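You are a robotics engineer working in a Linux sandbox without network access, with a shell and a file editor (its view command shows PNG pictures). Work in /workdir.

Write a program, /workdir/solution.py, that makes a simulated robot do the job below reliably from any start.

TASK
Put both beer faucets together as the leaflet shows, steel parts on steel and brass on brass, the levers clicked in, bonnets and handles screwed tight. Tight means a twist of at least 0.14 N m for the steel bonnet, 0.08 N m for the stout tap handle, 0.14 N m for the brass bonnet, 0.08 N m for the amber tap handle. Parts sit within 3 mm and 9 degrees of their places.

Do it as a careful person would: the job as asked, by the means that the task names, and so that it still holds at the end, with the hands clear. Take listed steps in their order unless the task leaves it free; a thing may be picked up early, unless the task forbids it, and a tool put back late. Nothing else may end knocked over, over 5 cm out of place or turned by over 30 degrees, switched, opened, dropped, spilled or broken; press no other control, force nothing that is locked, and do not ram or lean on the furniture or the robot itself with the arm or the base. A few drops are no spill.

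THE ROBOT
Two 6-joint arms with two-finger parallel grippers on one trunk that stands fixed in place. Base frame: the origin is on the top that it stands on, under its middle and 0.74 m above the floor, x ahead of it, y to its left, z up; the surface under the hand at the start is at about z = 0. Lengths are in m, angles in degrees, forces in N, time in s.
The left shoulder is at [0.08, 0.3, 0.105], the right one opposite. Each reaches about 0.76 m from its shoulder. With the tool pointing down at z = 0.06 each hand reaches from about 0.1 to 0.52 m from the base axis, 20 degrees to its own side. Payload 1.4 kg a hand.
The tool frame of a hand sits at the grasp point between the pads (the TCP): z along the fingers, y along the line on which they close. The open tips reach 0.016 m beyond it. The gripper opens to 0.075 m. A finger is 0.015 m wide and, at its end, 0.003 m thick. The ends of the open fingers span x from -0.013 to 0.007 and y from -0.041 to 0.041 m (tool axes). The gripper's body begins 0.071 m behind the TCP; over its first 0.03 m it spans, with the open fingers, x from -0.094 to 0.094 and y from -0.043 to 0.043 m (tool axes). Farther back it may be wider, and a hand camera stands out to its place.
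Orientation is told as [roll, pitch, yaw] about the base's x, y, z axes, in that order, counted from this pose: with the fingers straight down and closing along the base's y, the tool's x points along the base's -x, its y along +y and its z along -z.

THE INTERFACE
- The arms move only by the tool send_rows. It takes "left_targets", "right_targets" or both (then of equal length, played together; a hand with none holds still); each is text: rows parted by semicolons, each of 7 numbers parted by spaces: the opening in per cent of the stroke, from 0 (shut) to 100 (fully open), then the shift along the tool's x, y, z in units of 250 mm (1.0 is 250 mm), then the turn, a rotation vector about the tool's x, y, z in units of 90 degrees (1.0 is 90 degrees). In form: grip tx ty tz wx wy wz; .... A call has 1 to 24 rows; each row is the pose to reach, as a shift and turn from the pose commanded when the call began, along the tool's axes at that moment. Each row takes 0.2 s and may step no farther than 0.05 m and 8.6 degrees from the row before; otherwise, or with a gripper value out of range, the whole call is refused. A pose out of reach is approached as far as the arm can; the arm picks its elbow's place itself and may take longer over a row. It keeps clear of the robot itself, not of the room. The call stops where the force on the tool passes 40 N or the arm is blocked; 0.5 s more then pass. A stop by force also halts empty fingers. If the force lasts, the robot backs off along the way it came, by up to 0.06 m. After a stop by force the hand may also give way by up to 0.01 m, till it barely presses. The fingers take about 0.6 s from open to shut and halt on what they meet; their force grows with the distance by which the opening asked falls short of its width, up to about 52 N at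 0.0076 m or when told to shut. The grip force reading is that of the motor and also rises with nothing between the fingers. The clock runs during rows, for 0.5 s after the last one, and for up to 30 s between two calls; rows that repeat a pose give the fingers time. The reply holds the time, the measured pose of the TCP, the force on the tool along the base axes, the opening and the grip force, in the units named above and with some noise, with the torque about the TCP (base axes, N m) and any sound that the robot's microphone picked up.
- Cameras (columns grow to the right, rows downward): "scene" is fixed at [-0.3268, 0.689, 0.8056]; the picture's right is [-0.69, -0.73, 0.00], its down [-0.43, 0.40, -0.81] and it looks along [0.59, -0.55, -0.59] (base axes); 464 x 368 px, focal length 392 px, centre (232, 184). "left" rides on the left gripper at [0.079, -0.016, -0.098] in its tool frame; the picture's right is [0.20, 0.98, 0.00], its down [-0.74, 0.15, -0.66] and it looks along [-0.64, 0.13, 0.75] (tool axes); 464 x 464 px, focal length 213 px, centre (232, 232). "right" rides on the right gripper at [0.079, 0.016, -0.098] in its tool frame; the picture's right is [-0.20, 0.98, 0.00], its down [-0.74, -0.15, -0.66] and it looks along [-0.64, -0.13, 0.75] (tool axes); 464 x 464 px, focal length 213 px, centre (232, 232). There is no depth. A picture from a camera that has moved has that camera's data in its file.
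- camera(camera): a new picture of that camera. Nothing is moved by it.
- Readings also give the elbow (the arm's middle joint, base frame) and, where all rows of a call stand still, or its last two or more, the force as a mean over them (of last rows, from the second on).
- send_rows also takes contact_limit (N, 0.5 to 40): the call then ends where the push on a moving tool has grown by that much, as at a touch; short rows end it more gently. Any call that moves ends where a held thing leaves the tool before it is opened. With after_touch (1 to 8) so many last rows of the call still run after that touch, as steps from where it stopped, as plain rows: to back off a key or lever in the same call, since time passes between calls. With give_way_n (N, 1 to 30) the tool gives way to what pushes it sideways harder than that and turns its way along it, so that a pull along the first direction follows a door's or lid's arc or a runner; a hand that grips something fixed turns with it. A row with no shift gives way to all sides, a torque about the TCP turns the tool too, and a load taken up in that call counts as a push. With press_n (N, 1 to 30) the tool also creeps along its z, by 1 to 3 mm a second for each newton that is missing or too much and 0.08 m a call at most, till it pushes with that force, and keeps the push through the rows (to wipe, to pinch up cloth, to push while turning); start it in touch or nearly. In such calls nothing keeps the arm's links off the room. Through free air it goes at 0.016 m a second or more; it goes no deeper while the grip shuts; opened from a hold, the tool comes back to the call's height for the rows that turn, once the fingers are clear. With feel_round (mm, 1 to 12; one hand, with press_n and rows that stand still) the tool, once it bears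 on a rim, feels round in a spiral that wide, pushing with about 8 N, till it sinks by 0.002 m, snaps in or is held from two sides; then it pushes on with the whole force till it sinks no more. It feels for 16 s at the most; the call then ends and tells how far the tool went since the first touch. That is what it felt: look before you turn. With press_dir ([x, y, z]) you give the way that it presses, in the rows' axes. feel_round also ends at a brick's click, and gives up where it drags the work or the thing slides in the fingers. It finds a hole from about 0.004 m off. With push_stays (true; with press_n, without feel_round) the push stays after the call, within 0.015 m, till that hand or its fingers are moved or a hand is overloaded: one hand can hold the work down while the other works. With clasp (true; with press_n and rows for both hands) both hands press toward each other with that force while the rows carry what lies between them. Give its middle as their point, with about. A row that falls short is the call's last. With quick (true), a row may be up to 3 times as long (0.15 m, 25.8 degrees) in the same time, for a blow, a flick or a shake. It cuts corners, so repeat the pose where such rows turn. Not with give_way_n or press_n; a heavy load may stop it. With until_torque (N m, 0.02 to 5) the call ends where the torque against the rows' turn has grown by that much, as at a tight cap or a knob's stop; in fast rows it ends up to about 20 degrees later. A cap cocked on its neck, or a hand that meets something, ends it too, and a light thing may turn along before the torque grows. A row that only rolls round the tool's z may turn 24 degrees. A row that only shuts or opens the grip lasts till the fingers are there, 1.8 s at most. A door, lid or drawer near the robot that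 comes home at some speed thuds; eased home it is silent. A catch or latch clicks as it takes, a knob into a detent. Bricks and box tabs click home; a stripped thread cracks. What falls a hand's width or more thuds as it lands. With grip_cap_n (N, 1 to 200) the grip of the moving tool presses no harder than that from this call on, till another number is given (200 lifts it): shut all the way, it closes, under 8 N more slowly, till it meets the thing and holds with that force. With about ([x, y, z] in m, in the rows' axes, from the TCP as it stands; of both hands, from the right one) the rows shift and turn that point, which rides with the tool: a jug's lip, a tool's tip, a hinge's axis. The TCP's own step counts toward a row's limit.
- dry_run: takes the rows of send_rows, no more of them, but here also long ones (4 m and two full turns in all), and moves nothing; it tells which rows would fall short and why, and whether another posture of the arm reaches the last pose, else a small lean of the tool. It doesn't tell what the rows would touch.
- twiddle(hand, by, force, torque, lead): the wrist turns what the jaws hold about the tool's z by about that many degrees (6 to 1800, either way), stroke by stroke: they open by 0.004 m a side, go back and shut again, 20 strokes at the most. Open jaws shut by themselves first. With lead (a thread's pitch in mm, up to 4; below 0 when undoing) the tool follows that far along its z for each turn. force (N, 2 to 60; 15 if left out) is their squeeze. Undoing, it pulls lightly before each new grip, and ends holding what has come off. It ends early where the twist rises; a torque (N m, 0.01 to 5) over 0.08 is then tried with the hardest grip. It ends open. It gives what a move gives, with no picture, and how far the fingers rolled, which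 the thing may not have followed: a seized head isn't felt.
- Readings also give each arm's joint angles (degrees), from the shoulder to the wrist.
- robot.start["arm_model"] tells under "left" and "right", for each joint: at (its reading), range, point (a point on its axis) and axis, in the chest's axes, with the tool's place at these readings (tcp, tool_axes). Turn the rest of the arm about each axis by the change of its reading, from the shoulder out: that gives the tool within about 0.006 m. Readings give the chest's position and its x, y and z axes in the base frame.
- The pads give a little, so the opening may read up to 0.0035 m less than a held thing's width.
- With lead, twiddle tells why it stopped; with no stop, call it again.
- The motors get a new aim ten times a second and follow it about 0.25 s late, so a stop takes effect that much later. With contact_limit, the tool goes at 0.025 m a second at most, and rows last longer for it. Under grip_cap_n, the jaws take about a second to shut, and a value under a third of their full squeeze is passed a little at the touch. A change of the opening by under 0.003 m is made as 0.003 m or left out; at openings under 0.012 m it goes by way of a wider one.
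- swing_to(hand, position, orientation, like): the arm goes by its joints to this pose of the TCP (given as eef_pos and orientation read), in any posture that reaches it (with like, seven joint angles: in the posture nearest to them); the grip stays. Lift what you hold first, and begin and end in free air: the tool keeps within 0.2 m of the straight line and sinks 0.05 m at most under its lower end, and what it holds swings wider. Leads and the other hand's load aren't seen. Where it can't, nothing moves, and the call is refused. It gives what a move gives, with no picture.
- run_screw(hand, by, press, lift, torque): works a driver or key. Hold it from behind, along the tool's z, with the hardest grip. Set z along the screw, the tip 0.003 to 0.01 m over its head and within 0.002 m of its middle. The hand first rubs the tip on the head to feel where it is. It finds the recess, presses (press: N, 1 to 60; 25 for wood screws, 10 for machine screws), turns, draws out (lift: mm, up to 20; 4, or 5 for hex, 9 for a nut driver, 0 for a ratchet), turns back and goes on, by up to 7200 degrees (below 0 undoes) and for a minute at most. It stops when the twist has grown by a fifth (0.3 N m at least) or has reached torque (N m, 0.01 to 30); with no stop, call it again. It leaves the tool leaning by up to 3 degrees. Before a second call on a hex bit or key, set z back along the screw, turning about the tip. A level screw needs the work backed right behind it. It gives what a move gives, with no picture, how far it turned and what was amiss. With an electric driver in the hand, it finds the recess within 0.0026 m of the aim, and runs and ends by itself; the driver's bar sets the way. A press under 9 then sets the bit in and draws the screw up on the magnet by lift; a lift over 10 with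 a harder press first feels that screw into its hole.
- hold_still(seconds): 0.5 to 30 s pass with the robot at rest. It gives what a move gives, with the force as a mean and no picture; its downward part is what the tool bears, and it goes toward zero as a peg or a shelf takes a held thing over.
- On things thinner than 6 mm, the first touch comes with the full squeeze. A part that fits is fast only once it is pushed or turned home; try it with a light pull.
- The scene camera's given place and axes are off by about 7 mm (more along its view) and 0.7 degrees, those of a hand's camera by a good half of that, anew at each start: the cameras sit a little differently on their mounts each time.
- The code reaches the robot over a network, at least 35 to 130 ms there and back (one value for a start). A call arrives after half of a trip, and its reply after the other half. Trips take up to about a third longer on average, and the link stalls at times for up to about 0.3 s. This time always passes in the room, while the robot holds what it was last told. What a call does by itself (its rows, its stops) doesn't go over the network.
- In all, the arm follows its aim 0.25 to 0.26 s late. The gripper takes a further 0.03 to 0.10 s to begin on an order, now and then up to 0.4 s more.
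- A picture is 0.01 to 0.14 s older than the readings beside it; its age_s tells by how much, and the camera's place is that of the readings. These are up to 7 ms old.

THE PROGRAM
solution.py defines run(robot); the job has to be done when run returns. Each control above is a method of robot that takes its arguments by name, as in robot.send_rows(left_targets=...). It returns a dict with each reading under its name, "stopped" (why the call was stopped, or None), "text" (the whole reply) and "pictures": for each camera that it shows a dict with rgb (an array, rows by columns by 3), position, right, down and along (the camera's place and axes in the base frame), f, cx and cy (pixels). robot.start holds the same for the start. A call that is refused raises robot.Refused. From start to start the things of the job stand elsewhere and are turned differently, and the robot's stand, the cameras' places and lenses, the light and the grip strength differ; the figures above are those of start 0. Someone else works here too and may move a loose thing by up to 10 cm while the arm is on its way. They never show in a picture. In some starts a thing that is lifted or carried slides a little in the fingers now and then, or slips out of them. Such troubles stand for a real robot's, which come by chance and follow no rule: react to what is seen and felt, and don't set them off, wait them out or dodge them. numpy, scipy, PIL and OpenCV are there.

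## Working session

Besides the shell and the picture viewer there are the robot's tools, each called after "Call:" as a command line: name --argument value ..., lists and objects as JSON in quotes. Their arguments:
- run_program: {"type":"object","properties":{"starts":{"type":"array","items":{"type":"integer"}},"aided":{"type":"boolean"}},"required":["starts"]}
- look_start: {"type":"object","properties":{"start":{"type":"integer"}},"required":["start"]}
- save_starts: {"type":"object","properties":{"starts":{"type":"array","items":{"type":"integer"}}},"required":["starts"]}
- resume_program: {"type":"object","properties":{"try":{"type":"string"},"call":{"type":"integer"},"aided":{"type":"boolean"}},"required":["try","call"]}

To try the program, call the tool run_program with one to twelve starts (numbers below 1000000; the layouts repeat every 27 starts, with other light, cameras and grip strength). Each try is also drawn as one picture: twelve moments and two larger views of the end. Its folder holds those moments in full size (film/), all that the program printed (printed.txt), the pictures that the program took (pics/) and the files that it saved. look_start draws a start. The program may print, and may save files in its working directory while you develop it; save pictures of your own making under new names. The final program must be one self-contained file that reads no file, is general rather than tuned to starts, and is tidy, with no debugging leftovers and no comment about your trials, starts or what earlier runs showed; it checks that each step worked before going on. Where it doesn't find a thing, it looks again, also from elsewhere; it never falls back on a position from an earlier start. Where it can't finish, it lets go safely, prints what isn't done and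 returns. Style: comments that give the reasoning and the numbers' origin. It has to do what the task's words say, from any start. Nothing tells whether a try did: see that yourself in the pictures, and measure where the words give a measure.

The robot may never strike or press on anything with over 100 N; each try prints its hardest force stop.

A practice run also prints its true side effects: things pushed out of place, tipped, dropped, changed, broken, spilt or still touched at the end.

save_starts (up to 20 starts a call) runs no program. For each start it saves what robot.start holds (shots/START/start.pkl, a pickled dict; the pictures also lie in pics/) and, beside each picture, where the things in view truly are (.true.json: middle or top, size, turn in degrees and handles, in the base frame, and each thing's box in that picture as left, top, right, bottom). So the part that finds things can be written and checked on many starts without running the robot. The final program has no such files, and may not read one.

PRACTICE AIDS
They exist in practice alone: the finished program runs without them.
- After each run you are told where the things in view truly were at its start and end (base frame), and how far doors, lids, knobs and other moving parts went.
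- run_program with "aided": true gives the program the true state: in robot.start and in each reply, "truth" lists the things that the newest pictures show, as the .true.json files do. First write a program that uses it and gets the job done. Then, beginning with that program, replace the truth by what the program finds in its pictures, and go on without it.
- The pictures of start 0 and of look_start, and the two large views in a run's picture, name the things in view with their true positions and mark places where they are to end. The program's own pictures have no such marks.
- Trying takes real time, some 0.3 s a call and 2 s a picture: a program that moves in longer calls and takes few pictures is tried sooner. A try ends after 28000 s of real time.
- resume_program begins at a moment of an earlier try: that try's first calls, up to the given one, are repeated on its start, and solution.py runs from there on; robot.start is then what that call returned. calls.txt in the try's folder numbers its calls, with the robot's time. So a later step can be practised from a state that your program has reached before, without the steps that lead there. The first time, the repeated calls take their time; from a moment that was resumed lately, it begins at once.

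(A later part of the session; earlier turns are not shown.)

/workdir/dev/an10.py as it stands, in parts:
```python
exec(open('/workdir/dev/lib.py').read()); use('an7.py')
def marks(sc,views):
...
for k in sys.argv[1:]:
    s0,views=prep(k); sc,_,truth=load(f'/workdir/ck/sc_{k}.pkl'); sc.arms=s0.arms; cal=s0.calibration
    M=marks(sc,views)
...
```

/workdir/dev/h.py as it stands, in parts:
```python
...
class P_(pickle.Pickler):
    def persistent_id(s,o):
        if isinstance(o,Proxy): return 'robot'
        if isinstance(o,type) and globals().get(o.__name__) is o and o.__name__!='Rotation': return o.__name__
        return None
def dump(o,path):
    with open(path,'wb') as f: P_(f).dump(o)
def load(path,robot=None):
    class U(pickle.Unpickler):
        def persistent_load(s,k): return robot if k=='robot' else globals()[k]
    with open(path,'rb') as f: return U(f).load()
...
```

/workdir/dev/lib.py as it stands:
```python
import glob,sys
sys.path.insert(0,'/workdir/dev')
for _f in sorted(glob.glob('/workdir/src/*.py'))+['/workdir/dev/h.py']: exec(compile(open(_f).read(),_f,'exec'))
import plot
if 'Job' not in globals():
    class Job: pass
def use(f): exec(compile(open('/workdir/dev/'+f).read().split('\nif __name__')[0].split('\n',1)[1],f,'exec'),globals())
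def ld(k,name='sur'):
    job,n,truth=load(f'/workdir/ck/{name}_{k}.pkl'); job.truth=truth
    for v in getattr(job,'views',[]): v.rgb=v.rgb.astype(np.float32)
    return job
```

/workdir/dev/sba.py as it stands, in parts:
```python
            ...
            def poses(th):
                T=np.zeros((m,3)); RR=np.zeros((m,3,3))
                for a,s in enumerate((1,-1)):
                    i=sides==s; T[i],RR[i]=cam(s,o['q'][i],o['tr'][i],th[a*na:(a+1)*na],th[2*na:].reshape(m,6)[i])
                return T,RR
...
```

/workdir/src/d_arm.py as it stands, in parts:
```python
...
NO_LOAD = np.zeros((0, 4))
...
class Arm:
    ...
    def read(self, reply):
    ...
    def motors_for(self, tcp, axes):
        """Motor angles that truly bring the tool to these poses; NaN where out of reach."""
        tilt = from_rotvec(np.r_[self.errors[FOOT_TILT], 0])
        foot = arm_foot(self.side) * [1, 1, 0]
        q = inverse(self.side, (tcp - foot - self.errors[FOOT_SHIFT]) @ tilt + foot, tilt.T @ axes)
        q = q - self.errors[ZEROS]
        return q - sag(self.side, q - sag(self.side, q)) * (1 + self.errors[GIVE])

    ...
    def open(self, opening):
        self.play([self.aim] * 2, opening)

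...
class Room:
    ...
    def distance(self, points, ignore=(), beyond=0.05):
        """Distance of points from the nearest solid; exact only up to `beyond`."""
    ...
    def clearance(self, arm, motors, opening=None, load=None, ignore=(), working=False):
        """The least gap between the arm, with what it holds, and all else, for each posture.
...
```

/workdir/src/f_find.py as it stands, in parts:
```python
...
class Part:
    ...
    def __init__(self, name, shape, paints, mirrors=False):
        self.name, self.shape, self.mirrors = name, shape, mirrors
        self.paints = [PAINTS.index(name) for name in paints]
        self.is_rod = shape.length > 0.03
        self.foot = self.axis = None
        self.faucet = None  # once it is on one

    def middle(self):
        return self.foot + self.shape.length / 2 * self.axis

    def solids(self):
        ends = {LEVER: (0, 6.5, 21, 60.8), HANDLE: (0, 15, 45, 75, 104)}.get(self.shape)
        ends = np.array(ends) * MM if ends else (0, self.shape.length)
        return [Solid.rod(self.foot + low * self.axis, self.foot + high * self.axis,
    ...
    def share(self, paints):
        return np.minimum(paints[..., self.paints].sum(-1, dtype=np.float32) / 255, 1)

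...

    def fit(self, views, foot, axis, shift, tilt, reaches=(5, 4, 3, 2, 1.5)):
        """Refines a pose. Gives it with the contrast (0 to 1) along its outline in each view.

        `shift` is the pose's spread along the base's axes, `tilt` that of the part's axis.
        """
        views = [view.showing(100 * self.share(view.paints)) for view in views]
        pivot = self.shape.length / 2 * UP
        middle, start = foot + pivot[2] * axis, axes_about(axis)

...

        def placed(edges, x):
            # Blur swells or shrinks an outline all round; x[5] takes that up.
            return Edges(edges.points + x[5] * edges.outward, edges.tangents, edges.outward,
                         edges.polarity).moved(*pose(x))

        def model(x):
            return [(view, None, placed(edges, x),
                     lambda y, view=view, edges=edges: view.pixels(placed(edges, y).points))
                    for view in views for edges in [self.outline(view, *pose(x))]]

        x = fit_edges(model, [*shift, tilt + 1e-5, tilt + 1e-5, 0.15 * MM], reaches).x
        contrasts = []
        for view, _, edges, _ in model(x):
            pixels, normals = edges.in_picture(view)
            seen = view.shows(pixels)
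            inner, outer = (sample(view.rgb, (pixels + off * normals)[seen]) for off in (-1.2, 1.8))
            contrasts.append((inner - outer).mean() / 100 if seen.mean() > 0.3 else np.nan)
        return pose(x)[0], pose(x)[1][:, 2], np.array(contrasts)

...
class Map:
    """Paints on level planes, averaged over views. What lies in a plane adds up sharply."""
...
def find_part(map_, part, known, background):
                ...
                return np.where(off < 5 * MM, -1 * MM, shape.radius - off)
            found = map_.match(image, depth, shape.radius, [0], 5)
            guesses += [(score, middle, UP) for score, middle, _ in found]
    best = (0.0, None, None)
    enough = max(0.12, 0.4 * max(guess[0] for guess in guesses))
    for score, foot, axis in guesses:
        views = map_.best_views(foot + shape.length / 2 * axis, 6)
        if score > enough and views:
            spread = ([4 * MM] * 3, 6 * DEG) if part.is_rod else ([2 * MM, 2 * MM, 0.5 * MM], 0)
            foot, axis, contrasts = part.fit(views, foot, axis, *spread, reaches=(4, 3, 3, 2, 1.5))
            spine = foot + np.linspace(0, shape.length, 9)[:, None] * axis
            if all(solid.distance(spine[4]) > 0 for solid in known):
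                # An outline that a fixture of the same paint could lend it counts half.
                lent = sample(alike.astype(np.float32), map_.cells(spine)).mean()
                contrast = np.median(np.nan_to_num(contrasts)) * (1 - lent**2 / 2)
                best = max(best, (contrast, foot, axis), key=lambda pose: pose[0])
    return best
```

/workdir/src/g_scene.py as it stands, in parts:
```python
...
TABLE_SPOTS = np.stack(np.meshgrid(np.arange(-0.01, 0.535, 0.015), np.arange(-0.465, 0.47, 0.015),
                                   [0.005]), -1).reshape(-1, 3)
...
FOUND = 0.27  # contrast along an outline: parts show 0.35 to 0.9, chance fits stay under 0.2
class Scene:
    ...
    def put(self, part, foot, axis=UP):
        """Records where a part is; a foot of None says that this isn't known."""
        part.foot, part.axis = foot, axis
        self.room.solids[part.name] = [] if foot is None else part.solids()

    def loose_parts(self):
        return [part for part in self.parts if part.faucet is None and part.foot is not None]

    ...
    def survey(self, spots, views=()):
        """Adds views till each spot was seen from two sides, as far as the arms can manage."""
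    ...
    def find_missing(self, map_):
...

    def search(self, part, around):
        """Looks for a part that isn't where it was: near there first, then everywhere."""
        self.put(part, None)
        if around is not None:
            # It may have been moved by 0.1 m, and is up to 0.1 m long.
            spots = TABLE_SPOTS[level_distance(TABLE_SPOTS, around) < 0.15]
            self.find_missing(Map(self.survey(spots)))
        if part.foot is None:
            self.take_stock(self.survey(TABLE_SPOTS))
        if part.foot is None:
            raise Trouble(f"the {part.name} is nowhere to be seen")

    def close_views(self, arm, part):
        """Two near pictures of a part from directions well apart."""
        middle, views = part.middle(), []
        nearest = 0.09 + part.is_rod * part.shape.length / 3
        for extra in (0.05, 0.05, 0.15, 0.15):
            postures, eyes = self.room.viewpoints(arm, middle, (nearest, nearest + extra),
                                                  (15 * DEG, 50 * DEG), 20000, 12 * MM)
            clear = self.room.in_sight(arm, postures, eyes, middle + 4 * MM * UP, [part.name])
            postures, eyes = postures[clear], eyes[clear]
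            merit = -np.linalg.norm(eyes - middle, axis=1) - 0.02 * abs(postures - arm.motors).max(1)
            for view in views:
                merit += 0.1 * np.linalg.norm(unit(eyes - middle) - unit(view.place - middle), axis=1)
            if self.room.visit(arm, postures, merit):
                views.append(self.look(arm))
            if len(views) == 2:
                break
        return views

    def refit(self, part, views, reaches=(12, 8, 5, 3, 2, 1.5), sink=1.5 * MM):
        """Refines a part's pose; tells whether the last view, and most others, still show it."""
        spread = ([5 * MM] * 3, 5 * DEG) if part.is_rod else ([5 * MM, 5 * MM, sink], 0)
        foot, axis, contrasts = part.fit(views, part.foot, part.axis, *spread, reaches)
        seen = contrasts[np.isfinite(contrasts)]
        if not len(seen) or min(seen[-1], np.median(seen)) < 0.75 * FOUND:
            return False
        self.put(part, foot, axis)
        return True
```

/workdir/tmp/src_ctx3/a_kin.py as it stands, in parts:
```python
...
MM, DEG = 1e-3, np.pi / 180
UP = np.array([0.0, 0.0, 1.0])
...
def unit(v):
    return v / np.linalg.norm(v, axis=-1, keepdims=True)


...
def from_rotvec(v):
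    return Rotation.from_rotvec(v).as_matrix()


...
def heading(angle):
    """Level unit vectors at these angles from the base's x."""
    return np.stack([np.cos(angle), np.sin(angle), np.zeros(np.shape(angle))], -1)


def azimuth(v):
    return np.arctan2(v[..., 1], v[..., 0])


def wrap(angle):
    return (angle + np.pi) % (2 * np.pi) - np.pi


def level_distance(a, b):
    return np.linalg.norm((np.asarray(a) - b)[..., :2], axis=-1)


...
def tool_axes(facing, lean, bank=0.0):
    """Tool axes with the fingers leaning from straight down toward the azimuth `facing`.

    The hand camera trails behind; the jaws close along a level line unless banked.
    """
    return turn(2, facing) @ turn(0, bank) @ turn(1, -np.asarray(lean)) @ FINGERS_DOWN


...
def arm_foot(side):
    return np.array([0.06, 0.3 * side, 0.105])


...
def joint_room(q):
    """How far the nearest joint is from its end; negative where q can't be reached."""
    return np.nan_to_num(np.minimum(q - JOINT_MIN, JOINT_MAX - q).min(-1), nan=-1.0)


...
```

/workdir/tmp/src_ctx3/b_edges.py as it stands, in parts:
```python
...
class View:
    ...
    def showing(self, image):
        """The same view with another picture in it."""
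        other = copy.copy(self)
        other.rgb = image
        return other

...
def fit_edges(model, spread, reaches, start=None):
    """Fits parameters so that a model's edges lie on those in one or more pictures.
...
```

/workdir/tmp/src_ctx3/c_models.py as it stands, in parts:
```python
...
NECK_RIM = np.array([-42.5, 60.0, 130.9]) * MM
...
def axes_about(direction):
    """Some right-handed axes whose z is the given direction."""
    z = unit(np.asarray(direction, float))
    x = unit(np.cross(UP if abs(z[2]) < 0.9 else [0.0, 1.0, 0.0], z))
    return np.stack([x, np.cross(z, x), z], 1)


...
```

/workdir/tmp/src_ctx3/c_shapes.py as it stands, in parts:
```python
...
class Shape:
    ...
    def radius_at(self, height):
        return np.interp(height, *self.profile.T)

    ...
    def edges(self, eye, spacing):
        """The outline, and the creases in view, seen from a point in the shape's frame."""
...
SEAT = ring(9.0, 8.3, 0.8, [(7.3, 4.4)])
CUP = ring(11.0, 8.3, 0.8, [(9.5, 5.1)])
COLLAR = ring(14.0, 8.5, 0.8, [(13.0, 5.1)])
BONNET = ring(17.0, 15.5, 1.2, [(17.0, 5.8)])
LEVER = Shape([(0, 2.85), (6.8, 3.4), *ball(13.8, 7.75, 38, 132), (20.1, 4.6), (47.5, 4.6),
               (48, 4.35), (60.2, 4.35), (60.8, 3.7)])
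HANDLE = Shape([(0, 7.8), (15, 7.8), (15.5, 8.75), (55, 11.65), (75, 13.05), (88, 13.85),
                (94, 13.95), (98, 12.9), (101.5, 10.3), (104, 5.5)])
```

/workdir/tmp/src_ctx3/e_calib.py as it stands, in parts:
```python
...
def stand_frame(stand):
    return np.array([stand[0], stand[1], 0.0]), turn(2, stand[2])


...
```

```bash
cd /workdir && python3 - <<'EOF'
s=open('src/f_find.py').read()
a=s.index('    def fit(self, views, foot, axis'); b=s.index('        def placed(edges, x):')
s=s[:a]+'''    def fit(self, views, foot, axis, shifts, turns, reaches, frame=np.eye(3)):
        """Refines a pose. Gives it with the contrast (0 to 1) along its outline in each view.

        `shifts` and `turns` are the pose's spreads along and about the axes of `frame`.
        """
        views = [view.showing(100 * self.share(view.paints)) for view in views]
        pivot = self.shape.length / 2 * UP
        middle, start = foot + pivot[2] * axis, axes_about(axis)

        def pose(x):
            axes = from_rotvec(frame @ x[3:6]) @ start
            return middle + frame @ x[:3] - axes @ pivot, axes

'''+s[b:]
s=s.replace("x[5] takes that up","x[6] takes that up").replace("edges.points + x[5] * edges.outward","edges.points + x[6] * edges.outward")
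s=s.replace("x = fit_edges(model, [*shift, tilt + 1e-5, tilt + 1e-5, 0.15 * MM], reaches).x","spread = np.r_[np.ones(3) * shifts, np.ones(3) * turns + 1e-5, 0.15 * MM]\n        x = fit_edges(model, spread, reaches).x")
s=s.replace("spread = ([4 * MM] * 3, 6 * DEG) if part.is_rod","spread = (4 * MM, 6 * DEG) if part.is_rod").replace("*spread, reaches=(4, 3, 3, 2, 1.5))","*spread, (4, 3, 3, 2, 1.5))")
s=s.replace('''        self.faucet = None  # once it is on one
''','''        self.faucet = None  # once it is on one

    def lowest(self):
        """The height of the part's lowest point."""
        heights, radii = self.shape.profile.T
        slant = np.hypot(*self.axis[:2])
        return (self.foot[2] + heights * self.axis[2] - radii * slant).min()
''')
open('src/f_find.py','w').write(s)

s=open('src/g_scene.py').read()
a=s.index('    def search(self'); b=s.index('    def close_views')
s=s[:a]+'''    def look_round(self, middle):
        """Finds anew what lies round a place, after a part wasn't there or one was in the way."""
        # A part may have been moved by 0.1 m, and reaches up to 0.05 m from its middle.
        views = self.survey(TABLE_SPOTS[level_distance(TABLE_SPOTS, middle) < 0.15])
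        for part in self.loose_parts():
            if level_distance(part.middle(), middle) < 0.11:
                self.put(part, None)
        self.find_missing(Map(views))

'''+s[b:]
a=s.index('    def refit(self')
s=s[:a]+'''    def refit(self, part, views, reaches=(12, 8, 5, 3, 2, 1.5), sink=2 * MM, either_way=False):
        """Refines a part's pose; tells whether the last view, and most others, still show it."""
        spread = [5 * MM, 5 * MM, sink], 5 * DEG * part.is_rod
        guesses = [(part.foot, part.axis)]
        if either_way and part.is_rod:
            guesses.append((part.foot + part.shape.length * part.axis, -part.axis))
        foot, axis, contrasts = max((part.fit(views, *guess, *spread, reaches) for guess in guesses),
                                    key=lambda fit: np.nansum(fit[2]))
        seen = contrasts[np.isfinite(contrasts)]
        if not len(seen) or min(seen[-1], np.median(seen)) < 0.75 * FOUND:
            return False
        self.put(part, foot, axis)
        return True
'''
open('src/g_scene.py','w').write(s)
EOF
cat > src/h_plan.py <<'EOF'


# ======================================================================================
# Holds, and which of them lead from where a part lies to its place on a faucet
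# ======================================================================================

TIP_CORNERS = np.array([(5.6, 0, 15.6), (-7, 0, 15.6)]) * MM  # as the table feels them
FACINGS = np.arange(-180, 180, 7.5) * DEG
LIFT = 45 * MM  # from a part on the table up to where the arm may travel


class Hold:
    """How a part sits in the jaws: its foot in the tool frame, and the lean that stands it up."""

    def __init__(self, foot, lean):
        self.foot, self.lean = foot, lean
        self.axis = np.array([-np.sin(lean), 0, -np.cos(lean)])

    @staticmethod
    def from_end(lean, gap):
        """The fingers reach down a part till `gap` above its foot."""
        hold = Hold(np.array([-0.7 + 4 * np.sin(lean), 0, 15.6]) * MM, lean)
        return Hold(hold.foot + (hold.gap() - gap) * hold.axis, lean)

    @staticmethod
    def from_side(lean, height, depth):
        """The fingers cross a part at this height and reach `depth` past its axis."""
        hold = Hold(TIP_CORNERS.mean(0), lean)
        across = np.sign(lean) * np.array([-np.cos(lean), 0, np.sin(lean)])
        beyond = ((TIP_CORNERS - hold.foot) @ across).max()
        return Hold(hold.foot + (beyond - depth) * across - height * hold.axis, lean)

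    def gap(self):
        return ((TIP_CORNERS - self.foot) @ self.axis).min()

    def tool(self, foot, facing, frame=np.eye(3)):
        """The tool's pose with the part's foot there and its axis along the frame's z."""
        axes = frame @ tool_axes(facing, self.lean)
        tcp = foot - axes @ self.foot
        return tcp, np.broadcast_to(axes, tcp.shape + (3,))

    def part_pose(self, arm):
        tcp, axes = arm.pose()
        return tcp + axes @ self.foot, axes @ self.axis

    def balls(self, shape):
        if shape.length < 0.03:
            return np.array([[*(self.foot + shape.length / 2 * self.axis),
                              np.hypot(shape.radius, shape.length / 2) - 1 * MM]])
        heights = np.linspace(3 * MM, shape.length - 4 * MM, 9)
        return np.c_[self.foot + heights[:, None] * self.axis, shape.radius_at(heights)]


class Fitting:
    """How a kind of part goes on. Heights are of its foot, in mm above the neck's rim.

    top: what it has to clear; mouth: where it catches if it is off centre; end: how far it
    goes in by itself; home: where it belongs. `force` is the grip that carries it.
    """

    def __init__(self, top, mouth, end, home, force):
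        self.top, self.mouth, self.end, self.home = np.array([top, mouth, end, home]) * MM
        self.force = force


STEM = 35.4  # the top of a lever that is clicked in
FITTINGS = {SEAT: Fitting(0, 0, -3.1, -25.4, 25), LEVER: Fitting(0, 0, -12.5, -25.4, 40),
            CUP: Fitting(STEM, STEM, -3.1, -7.5, 25), BONNET: Fitting(STEM, STEM - 13, -4, -8, 25),
            COLLAR: Fitting(STEM, STEM, 9.3, 9.3, 25), HANDLE: Fitting(STEM, STEM, 30, 23.3, 40)}
RING_GAP = 3.1 * MM  # a ring stands out this far under the fingertips


class Faucet:
    def __init__(self, metal, beer, rim):
        self.metal, self.beer, self.rim = metal, beer, rim

    def at(self, height):
        return self.rim + np.multiply.outer(height, UP)


class Pick:
    """A way to take a part: by this arm with this hold, from this side of it."""

    def __init__(self, arm, hold, spin, opening, merit):
        self.arm, self.hold, self.spin, self.opening, self.merit = arm, hold, spin, opening, merit

    def tool(self, part):
        return self.hold.tool(part.foot, self.spin, part_frame(part.axis))


def part_frame(axis):
    """Axes with z along a part; where it lies, x points down."""
    if axis[2] > 0.7:
        return from_rotvec(np.cross(UP, axis))
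    down = unit(axis * axis[2] - UP)
    return np.stack([down, np.cross(axis, down), axis], 1)


def holds_for(part):
    """Holds that the table allows, each with its spins, the part's width there and a merit.

    The camera on one side and the gripper's body on the other let the tool lean from -28 to
    38 degrees over the table.
    """
    shape = part.shape
    if part.axis[2] > 0.7:
        # At the necks the wrist's range asks for some 22 degrees.
        return [(Hold.from_end(lean * DEG, RING_GAP), FACINGS, 2 * shape.radius, -abs(lean - 22) / 80)
                for lean in (22, 29, 36, 12, 0, -12, -22)]
    # A lever by its stem, a handle near its middle: lower down, the fingers would meet the faucet.
    height, depth = {LEVER: (38 * MM, 3.8 * MM), HANDLE: (55 * MM, 7.5 * MM)}.get(
        shape, (shape.length / 2, 4 * MM))
    heights = height + np.array([0, 8, -8, 16, -16])[:1 + 2 * part.is_rod + 2 * (shape is HANDLE)] * MM
    spins = np.array([0, -8, 8, -16, 16]) * DEG
    return [(Hold.from_side(lean * DEG, at, depth), spins + np.pi * (lean < 0),
             2 * shape.radius_at(at), -abs(abs(lean) - 64) / 200 - abs(at - height) / (80 * MM))
            for lean in (64, 72, 81, 90, 102, 115, -64, -77, -90, -102, -115) for at in heights]


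class Planner:
    def __init__(self, scene):
        self.scene, self.room = scene, scene.room
        self.spurned = {side: np.zeros((0, 6)) for side in scene.arms}  # postures that failed

    def spurn(self, arm, tcp, axes):
        self.spurned[arm.side] = np.r_[self.spurned[arm.side], [arm.motors_for(tcp, axes)]]

    def comfort(self, arm, tcps, axes, opening, ignore=()):
        """How well (up to 1; under 0: not at all) the arm can take each row of tool poses."""
        motors = arm.motors_for(tcps, axes)
        merit = np.minimum((joint_room(motors) - 2.5 * DEG) / (12 * DEG), 1).min(-1)
        for posture in self.spurned[arm.side]:
            merit[(abs(motors - posture).max(-1) < 9 * DEG).any(-1)] = -1
        usable = merit > 0
        gaps = self.room.clearance(arm, motors[usable].reshape(-1, 6), opening, NO_LOAD, ignore, True)
        gaps = gaps.reshape(-1, motors.shape[-2]).min(-1)
        # Near the ends of the wrist's sway, small moves of the tool take large ones of the joints.
        sway = abs(motors[usable, :, 4] - np.pi / 2).max(-1)
        merit[usable] = np.minimum(merit[usable], gaps / (6 * MM)) * (1 - (sway / 1.6)**2)
        return merit

    def at_faucet(self, arm, hold, faucet, heights, opening, ignore=()):
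        """The comfort of each of FACINGS, with the held part's foot at these heights."""
        tcps, axes = hold.tool(faucet.at(np.array(heights)), FACINGS[:, None])
        return self.comfort(arm, tcps, axes, opening, ignore)

    def ways_on(self, arm, hold, part, faucet, width):
        fitting = FITTINGS[part.shape]
        heights = fitting.top + 15 * MM, fitting.end + 4 * MM
        return self.at_faucet(arm, hold, faucet, heights, width + 8 * MM, [part.name])

    def picks(self, part, arms, faucet=None, ignore=(), known=None):
        """Ways to take a part, best first; with a faucet, only those that bring it there."""
        picks, known = [], {} if known is None else known
        for hold, spins, width, merit in holds_for(part):
            tcps, axes = hold.tool(part.foot, spins[:, None], part_frame(part.axis))
            tcps = tcps + np.array([[0], [LIFT / 3], [LIFT]]) * UP
            for arm in arms:
                key = arm.side, hold.lean, *hold.foot
                if faucet and key not in known:
                    known[key] = self.ways_on(arm, hold, part, faucet, width).max()
                onward = known[key] if faucet and hold.lean > 0 else -1 if faucet else 1
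                for slack in (13 * MM, 7 * MM) if onward > 0 else ():
                    comfort = self.comfort(arm, tcps, np.broadcast_to(axes, tcps.shape + (3,)),
                                           width + slack, [part.name, *ignore])
                    worth = (np.sqrt(np.maximum(comfort, 0) * onward) + merit - 0.25 * (slack < 0.01)
                             - (part.axis[2] < 0.7) * abs(np.sin(spins)))
                    picks += [Pick(arm, hold, spins[k], width + slack, worth[k])
                              for k in np.flatnonzero(comfort > 0)]
        return sorted(picks, key=lambda pick: -pick.merit)

    def resting_places(self, part, pick, faucet):
        """Poses on the bare mat, best first, that a held part can be brought to.

        With a faucet, only those from which it can then be taken straight there.
        """
        arm, room, known = pick.arm, self.room, {}
        spots = TABLE_SPOTS[::7]
        free = room.distance(spots, [part.name], 0.1) - part.is_rod * part.shape.length / 2
        away = level_distance(spots, arm_foot(arm.side))
        merit = (np.minimum(free, 0.06) - 0.3 * abs(away - 0.24)
                 - 0.05 * level_distance(spots, part.middle()))
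        usable = (free > 0.025) & (spots[:, 0] > 0.08) & (abs(spots[:, 1]) < 0.42)
        ghost = copy.copy(part)
        for spot in spots[usable][np.argsort(-merit[usable])][:40]:
            outward = azimuth(spot - arm_foot(arm.side))
            for yaw in outward + np.array([0, 30, -30, 60, -60, 90, -90, 120, -120]) * DEG:
                ghost.foot, ghost.axis = resting_pose(part, spot, yaw)
                spin = yaw if ghost.axis[2] > 0.7 else np.pi * (pick.hold.lean < 0)
                tcp, axes = pick.hold.tool(ghost.foot, spin, part_frame(ghost.axis))
                if (self.comfort(arm, tcp + np.array([[[0], [LIFT]]]) * UP, np.array([[axes] * 2]),
                                 pick.opening, [part.name])[0] > 0.25
                        and (not faucet or any(onward.merit > 0.4 for onward in self.picks(
                            ghost, self.scene.arms.values(), faucet, known=known)[:1]))):
                    yield ghost.foot, ghost.axis, spin

    def sweep(self, arm, hold, faucet, height, opening, ignore, start=None):
        """The widest range of facings (from, to; clockwise) that turns a part on a faucet.

        With `start`, the range that goes on from that facing.
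        """
        free = self.at_faucet(arm, hold, faucet, [height, height + 4 * MM], opening, ignore) > 0.12
        runs = np.array([np.argmin(np.r_[np.roll(free[::-1], k + 1)[:20], False])
                         for k in range(len(free))])
        k = runs.argmax() if start is None else abs(wrap(FACINGS - start)).argmin()
        return FACINGS[k], FACINGS[k] - max(runs[k] - 1, 0) * 7.5 * DEG


def resting_pose(part, spot, yaw):
    """Foot and axis of a part that rests on the mat, a rod with its top toward `yaw`."""
    if part.axis[2] > 0.7:
        return spot * [1, 1, 0], UP
    # A lever rests on its ball and its top end, a handle on its ferrule and its belly.
    slope, height = {LEVER: (-4.2 * DEG, 8.8 * MM), HANDLE: (3 * DEG, 9 * MM)}.get(
        part.shape, (0, part.shape.radius))
    axis = heading(yaw) * np.cos(slope) + UP * np.sin(slope)
    return spot * [1, 1, 0] + height * UP - part.shape.length / 2 * heading(yaw), axis
EOF
cat > dev/an11.py <<'EOF'
exec(open('/workdir/dev/lib.py').read())
for k in sys.argv[1:]:
    sc,_,truth=load(f'/workdir/ck/sc_{k}.pkl'); pl=Planner(sc); p,A=stand_frame(sc.calibration.stand)
    F=[Faucet(m,b,p+A@(NECK_RIM*[1,s,1])) for m,b,s in(('steel','stout',1),('brass','amber',-1))]; P={p.name:p for p in sc.parts}; print('==',k,sc.calibration.stand)
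    for kind in('seat','lever','cup','bonnet','collar','handle'):
        for i,f in enumerate(F):
            part=P[(('first','second')[i] if kind in('seat','cup') else f.beer if kind=='handle' else f.metal)+' '+kind]
            if part.foot is None: continue
            t0=time.time(); L=pl.picks(part,sc.arms.values(),f); s='%-13s %s '%(part.name,(part.middle()/MM).round()[:2]); d=lambda p:'%s lean %.0f op %.0f merit %.2f'%(p.arm.name,p.hold.lean/DEG,p.opening/MM,p.merit)
            if L:
                if L[0].merit<0.5: print(s,d(L[0]))
            else:
                L=pl.picks(part,sc.arms.values()); r=next(pl.resting_places(part,L[0],f),None) if L else None
                print(s,'STAGE',d(L[0]) if L else 'NO PICK',None if r is None else (r[0]/MM).round(),'%.1fs'%(time.time()-t0))
            sc.put(part,f.at(FITTINGS[part.shape].home)); part.faucet=f
            if kind in('bonnet','handle') and len(sys.argv)<5:
                for a in sc.arms.values():
                    H=[Hold.from_end(l*DEG,4*MM) for l in(15,22,30,38,45)] if kind=='bonnet' else [Hold.from_side(l*DEG,70*MM,9*MM) for l in(35,45,55,65,75,90)]
                    print('   sweep',part.name,a.name,[int(-np.diff(pl.sweep(a,h,f,FITTINGS[part.shape].home,0.04,[part.name]))[0]/DEG) for h in H])
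EOF
python3 dev/an11.py 0 1 6
```

```text
== 0 [ 0.28  0.05 -0.01]Traceback (most recent call last):
  File "/workdir/dev/an11.py", line 9, in <module>
    t0=time.time(); L=pl.picks(part,sc.arms.values(),f); s='%-13s %s '%(part.name,(part.middle()/MM).round()[:2]); d=lambda p:'%s lean %.0f op %.0f merit %.2f'%(p.arm.name,p.hold.lean/DEG,p.opening/MM,p.merit)
                      ~~~~~~~~^^^^^^^^^^^^^^^^^^^^^^^^^
  File "/workdir/src/h_plan.py", line 161, in picks
    known[key] = self.ways_on(arm, hold, part, faucet, width).max()
                 ~~~~~~~~~~~~^^^^^^^^^^^^^^^^^^^^^^^^^^^^^^^^
  File "/workdir/src/h_plan.py", line 148, in ways_on
    fitting = FITTINGS[part.shape]
              ~~~~~~~~^^^^^^^^^^^^
KeyError: <__main__.Shape object at 0x7f78c8c42c60>
```

```bash
cd /workdir && python3 - <<'EOF'
s=open('dev/h.py').read()
s=s.replace("        if isinstance(o,type) and","        if isinstance(o,Shape): return next(n for n in('SEAT','CUP','COLLAR','BONNET','LEVER','HANDLE') if globals()[n].length==o.length)\n        if isinstance(o,type) and")
open('dev/h.py','w').write(s)
EOF
cat > tmp/fix.py <<'EOF'
exec(open('/workdir/dev/lib.py').read())
for f in glob.glob('/workdir/ck/sc_*.pkl'): dump(load(f),f)
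EOF
python3 tmp/fix.py; rm ck/{bonnet2,bonnet3,bonnet,cup,hover,lever,seat,top,cal}_?.pkl; python3 dev/an11.py 0 1 6
```

```text
== 0 [ 0.28  0.05 -0.01]
   sweep steel bonnet left [142, 142, 142, 142, 135]
   sweep steel bonnet right [67, 112, 127, 90, 90]
brass bonnet  [398. 179.]  left lean 36 op 44 merit 0.02
   sweep brass bonnet left [142, 142, 142, 105, 97]
   sweep brass bonnet right [142, 142, 142, 142, 142]
   sweep stout handle left [90, 97, 105, 105, 90, 75]
   sweep stout handle right [75, 105, 119, 119, 82, 67]
   sweep amber handle left [67, 75, 82, 82, 52, 45]
   sweep amber handle right [97, 112, 112, 119, 112, 97]
== 1 [ 0.28 -0.05  0.  ]
steel lever   [421.  23.]  STAGE left lean -115 op 22 merit -0.21 [271. 360.   9.] 0.8s
   sweep steel bonnet left [142, 142, 142, 142, 142]
   sweep steel bonnet right [142, 142, 142, 105, 105]
   sweep brass bonnet left [75, 119, 135, 90, 82]
   sweep brass bonnet right [142, 142, 142, 142, 142]
   sweep stout handle left [105, 112, 119, 119, 119, 90]
   sweep stout handle right [97, 112, 119, 119, 82, 59]
amber handle  [ 329. -220.]  STAGE right lean -77 op 39 merit 0.73 [ 210. -367.    9.] 1.1s
   sweep amber handle left [52, 67, 75, 75, 52, 37]
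   sweep amber handle right [97, 97, 105, 97, 97, 67]
== 6 [ 0.27 -0.05 -0.03]
brass lever   [340. 326.]  STAGE left lean -64 op 22 merit 0.98 [287. 362.   9.] 0.7s
   sweep steel bonnet left [142, 142, 142, 142, 142]
   sweep steel bonnet right [142, 142, 142, 97, 105]
   sweep brass bonnet left [45, 105, 119, 90, 82]
   sweep brass bonnet right [142, 142, 142, 142, 142]
   sweep stout handle left [90, 105, 119, 119, 119, 90]
   sweep stout handle right [105, 119, 119, 119, 82, 59]
amber handle  [ 332. -226.]  STAGE right lean -64 op 34 merit 0.65 [ 180. -408.    9.] 1.1s
   sweep amber handle left [52, 67, 75, 75, 45, 37]
   sweep amber handle right [97, 105, 105, 97, 97, 67]
```

```bash
cd /workdir && python3 dev/an11.py 2 3 5 8 9 10 11 12 13
```

```text
== 2 [ 0.27  0.05 -0.  ]
steel lever   [228. -92.]  STAGE right lean 115 op 22 merit 0.43 [ 262. -392.    9.] 0.8s
brass lever   [170. 227.]  left lean 102 op 22 merit -0.08
== 3 [ 0.27 -0.05 -0.  ]
first seat    [ 406. -132.]  right lean 36 op 24 merit -0.05
first cup     [ 103. -219.]  STAGE right lean -12 op 30 merit 0.39 [ 110. -105.    0.] 0.6s
stout handle  [331. 131.]  STAGE right lean -102 op 37 merit -0.04 [ 185. -352.    9.] 1.5s
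== 5 [ 0.23 -0.   -0.01]
second cup    [ 112. -232.]  STAGE right lean -22 op 30 merit 0.31 [ 215. -210.    0.] 0.5s
steel bonnet  [ 169. -287.]  STAGE right lean 0 op 44 merit 0.72 [ 215. -210.    0.] 0.5s
brass bonnet  [152. 267.]  STAGE left lean -12 op 44 merit 0.51 [275. 390.   0.] 0.4s
amber handle  [ 268. -388.]  right lean 64 op 39 merit 0.20
== 8 [ 0.27 -0.05  0.01]
steel lever   [ 436. -273.]  STAGE right lean -64 op 22 merit 0.65 [ 180. -435.    9.] 0.6s
brass lever   [270. 201.]  STAGE left lean -64 op 22 merit 0.99 [287. 362.   9.] 0.7s
stout handle  [409.  95.]  right lean 64 op 37 merit 0.37
amber handle  [ 334. -397.]  STAGE right lean -64 op 36 merit 1.00 [ 239. -437.    9.] 1.1s
== 9 [ 0.27 -0.1   0.02]
brass lever   [347. 268.]  STAGE left lean -64 op 22 merit 1.00 [287. 362.   9.] 0.6s
second cup    [ 277. -279.]  STAGE NO PICK None 0.4s
brass collar  [ 164. -274.]  right lean 12 op 30 merit 0.09
stout handle  [202. 206.]  right lean 102 op 36 merit 0.29
== 10 [0.22 0.   0.02]
second seat   [133. 226.]  right lean 36 op 30 merit 0.16
steel lever   [  78. -132.]  STAGE left lean 115 op 22 merit 0.74 [355. 269.   9.] 0.9s
stout handle  [214. 278.]  STAGE left lean -102 op 39 merit 0.35 [393.  22.   9.] 1.1s
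amber handle  [ 327. -137.]  STAGE right lean -64 op 36 merit 0.72 [ 268. -452.    9.] 1.4s
== 11 [ 0.27 -0.06 -0.02]
brass bonnet  [406.  52.]  right lean 29 op 44 merit 0.20
brass collar  [ 106. -367.]  STAGE right lean -22 op 30 merit 0.14 [ 260. -390.    0.] 0.4s
amber handle  [412. -38.]  STAGE NO PICK None 0.7s
== 12 [0.28 0.   0.01]
== 13 [0.27 0.05 0.01]
steel lever   [385. -83.]  right lean 81 op 22 merit -0.00
first cup     [ 127. -250.]  STAGE right lean -22 op 30 merit 0.33 [ 230. -165.    0.] 0.4s
amber handle  [ 314. -215.]  right lean 64 op 39 merit 0.47
```

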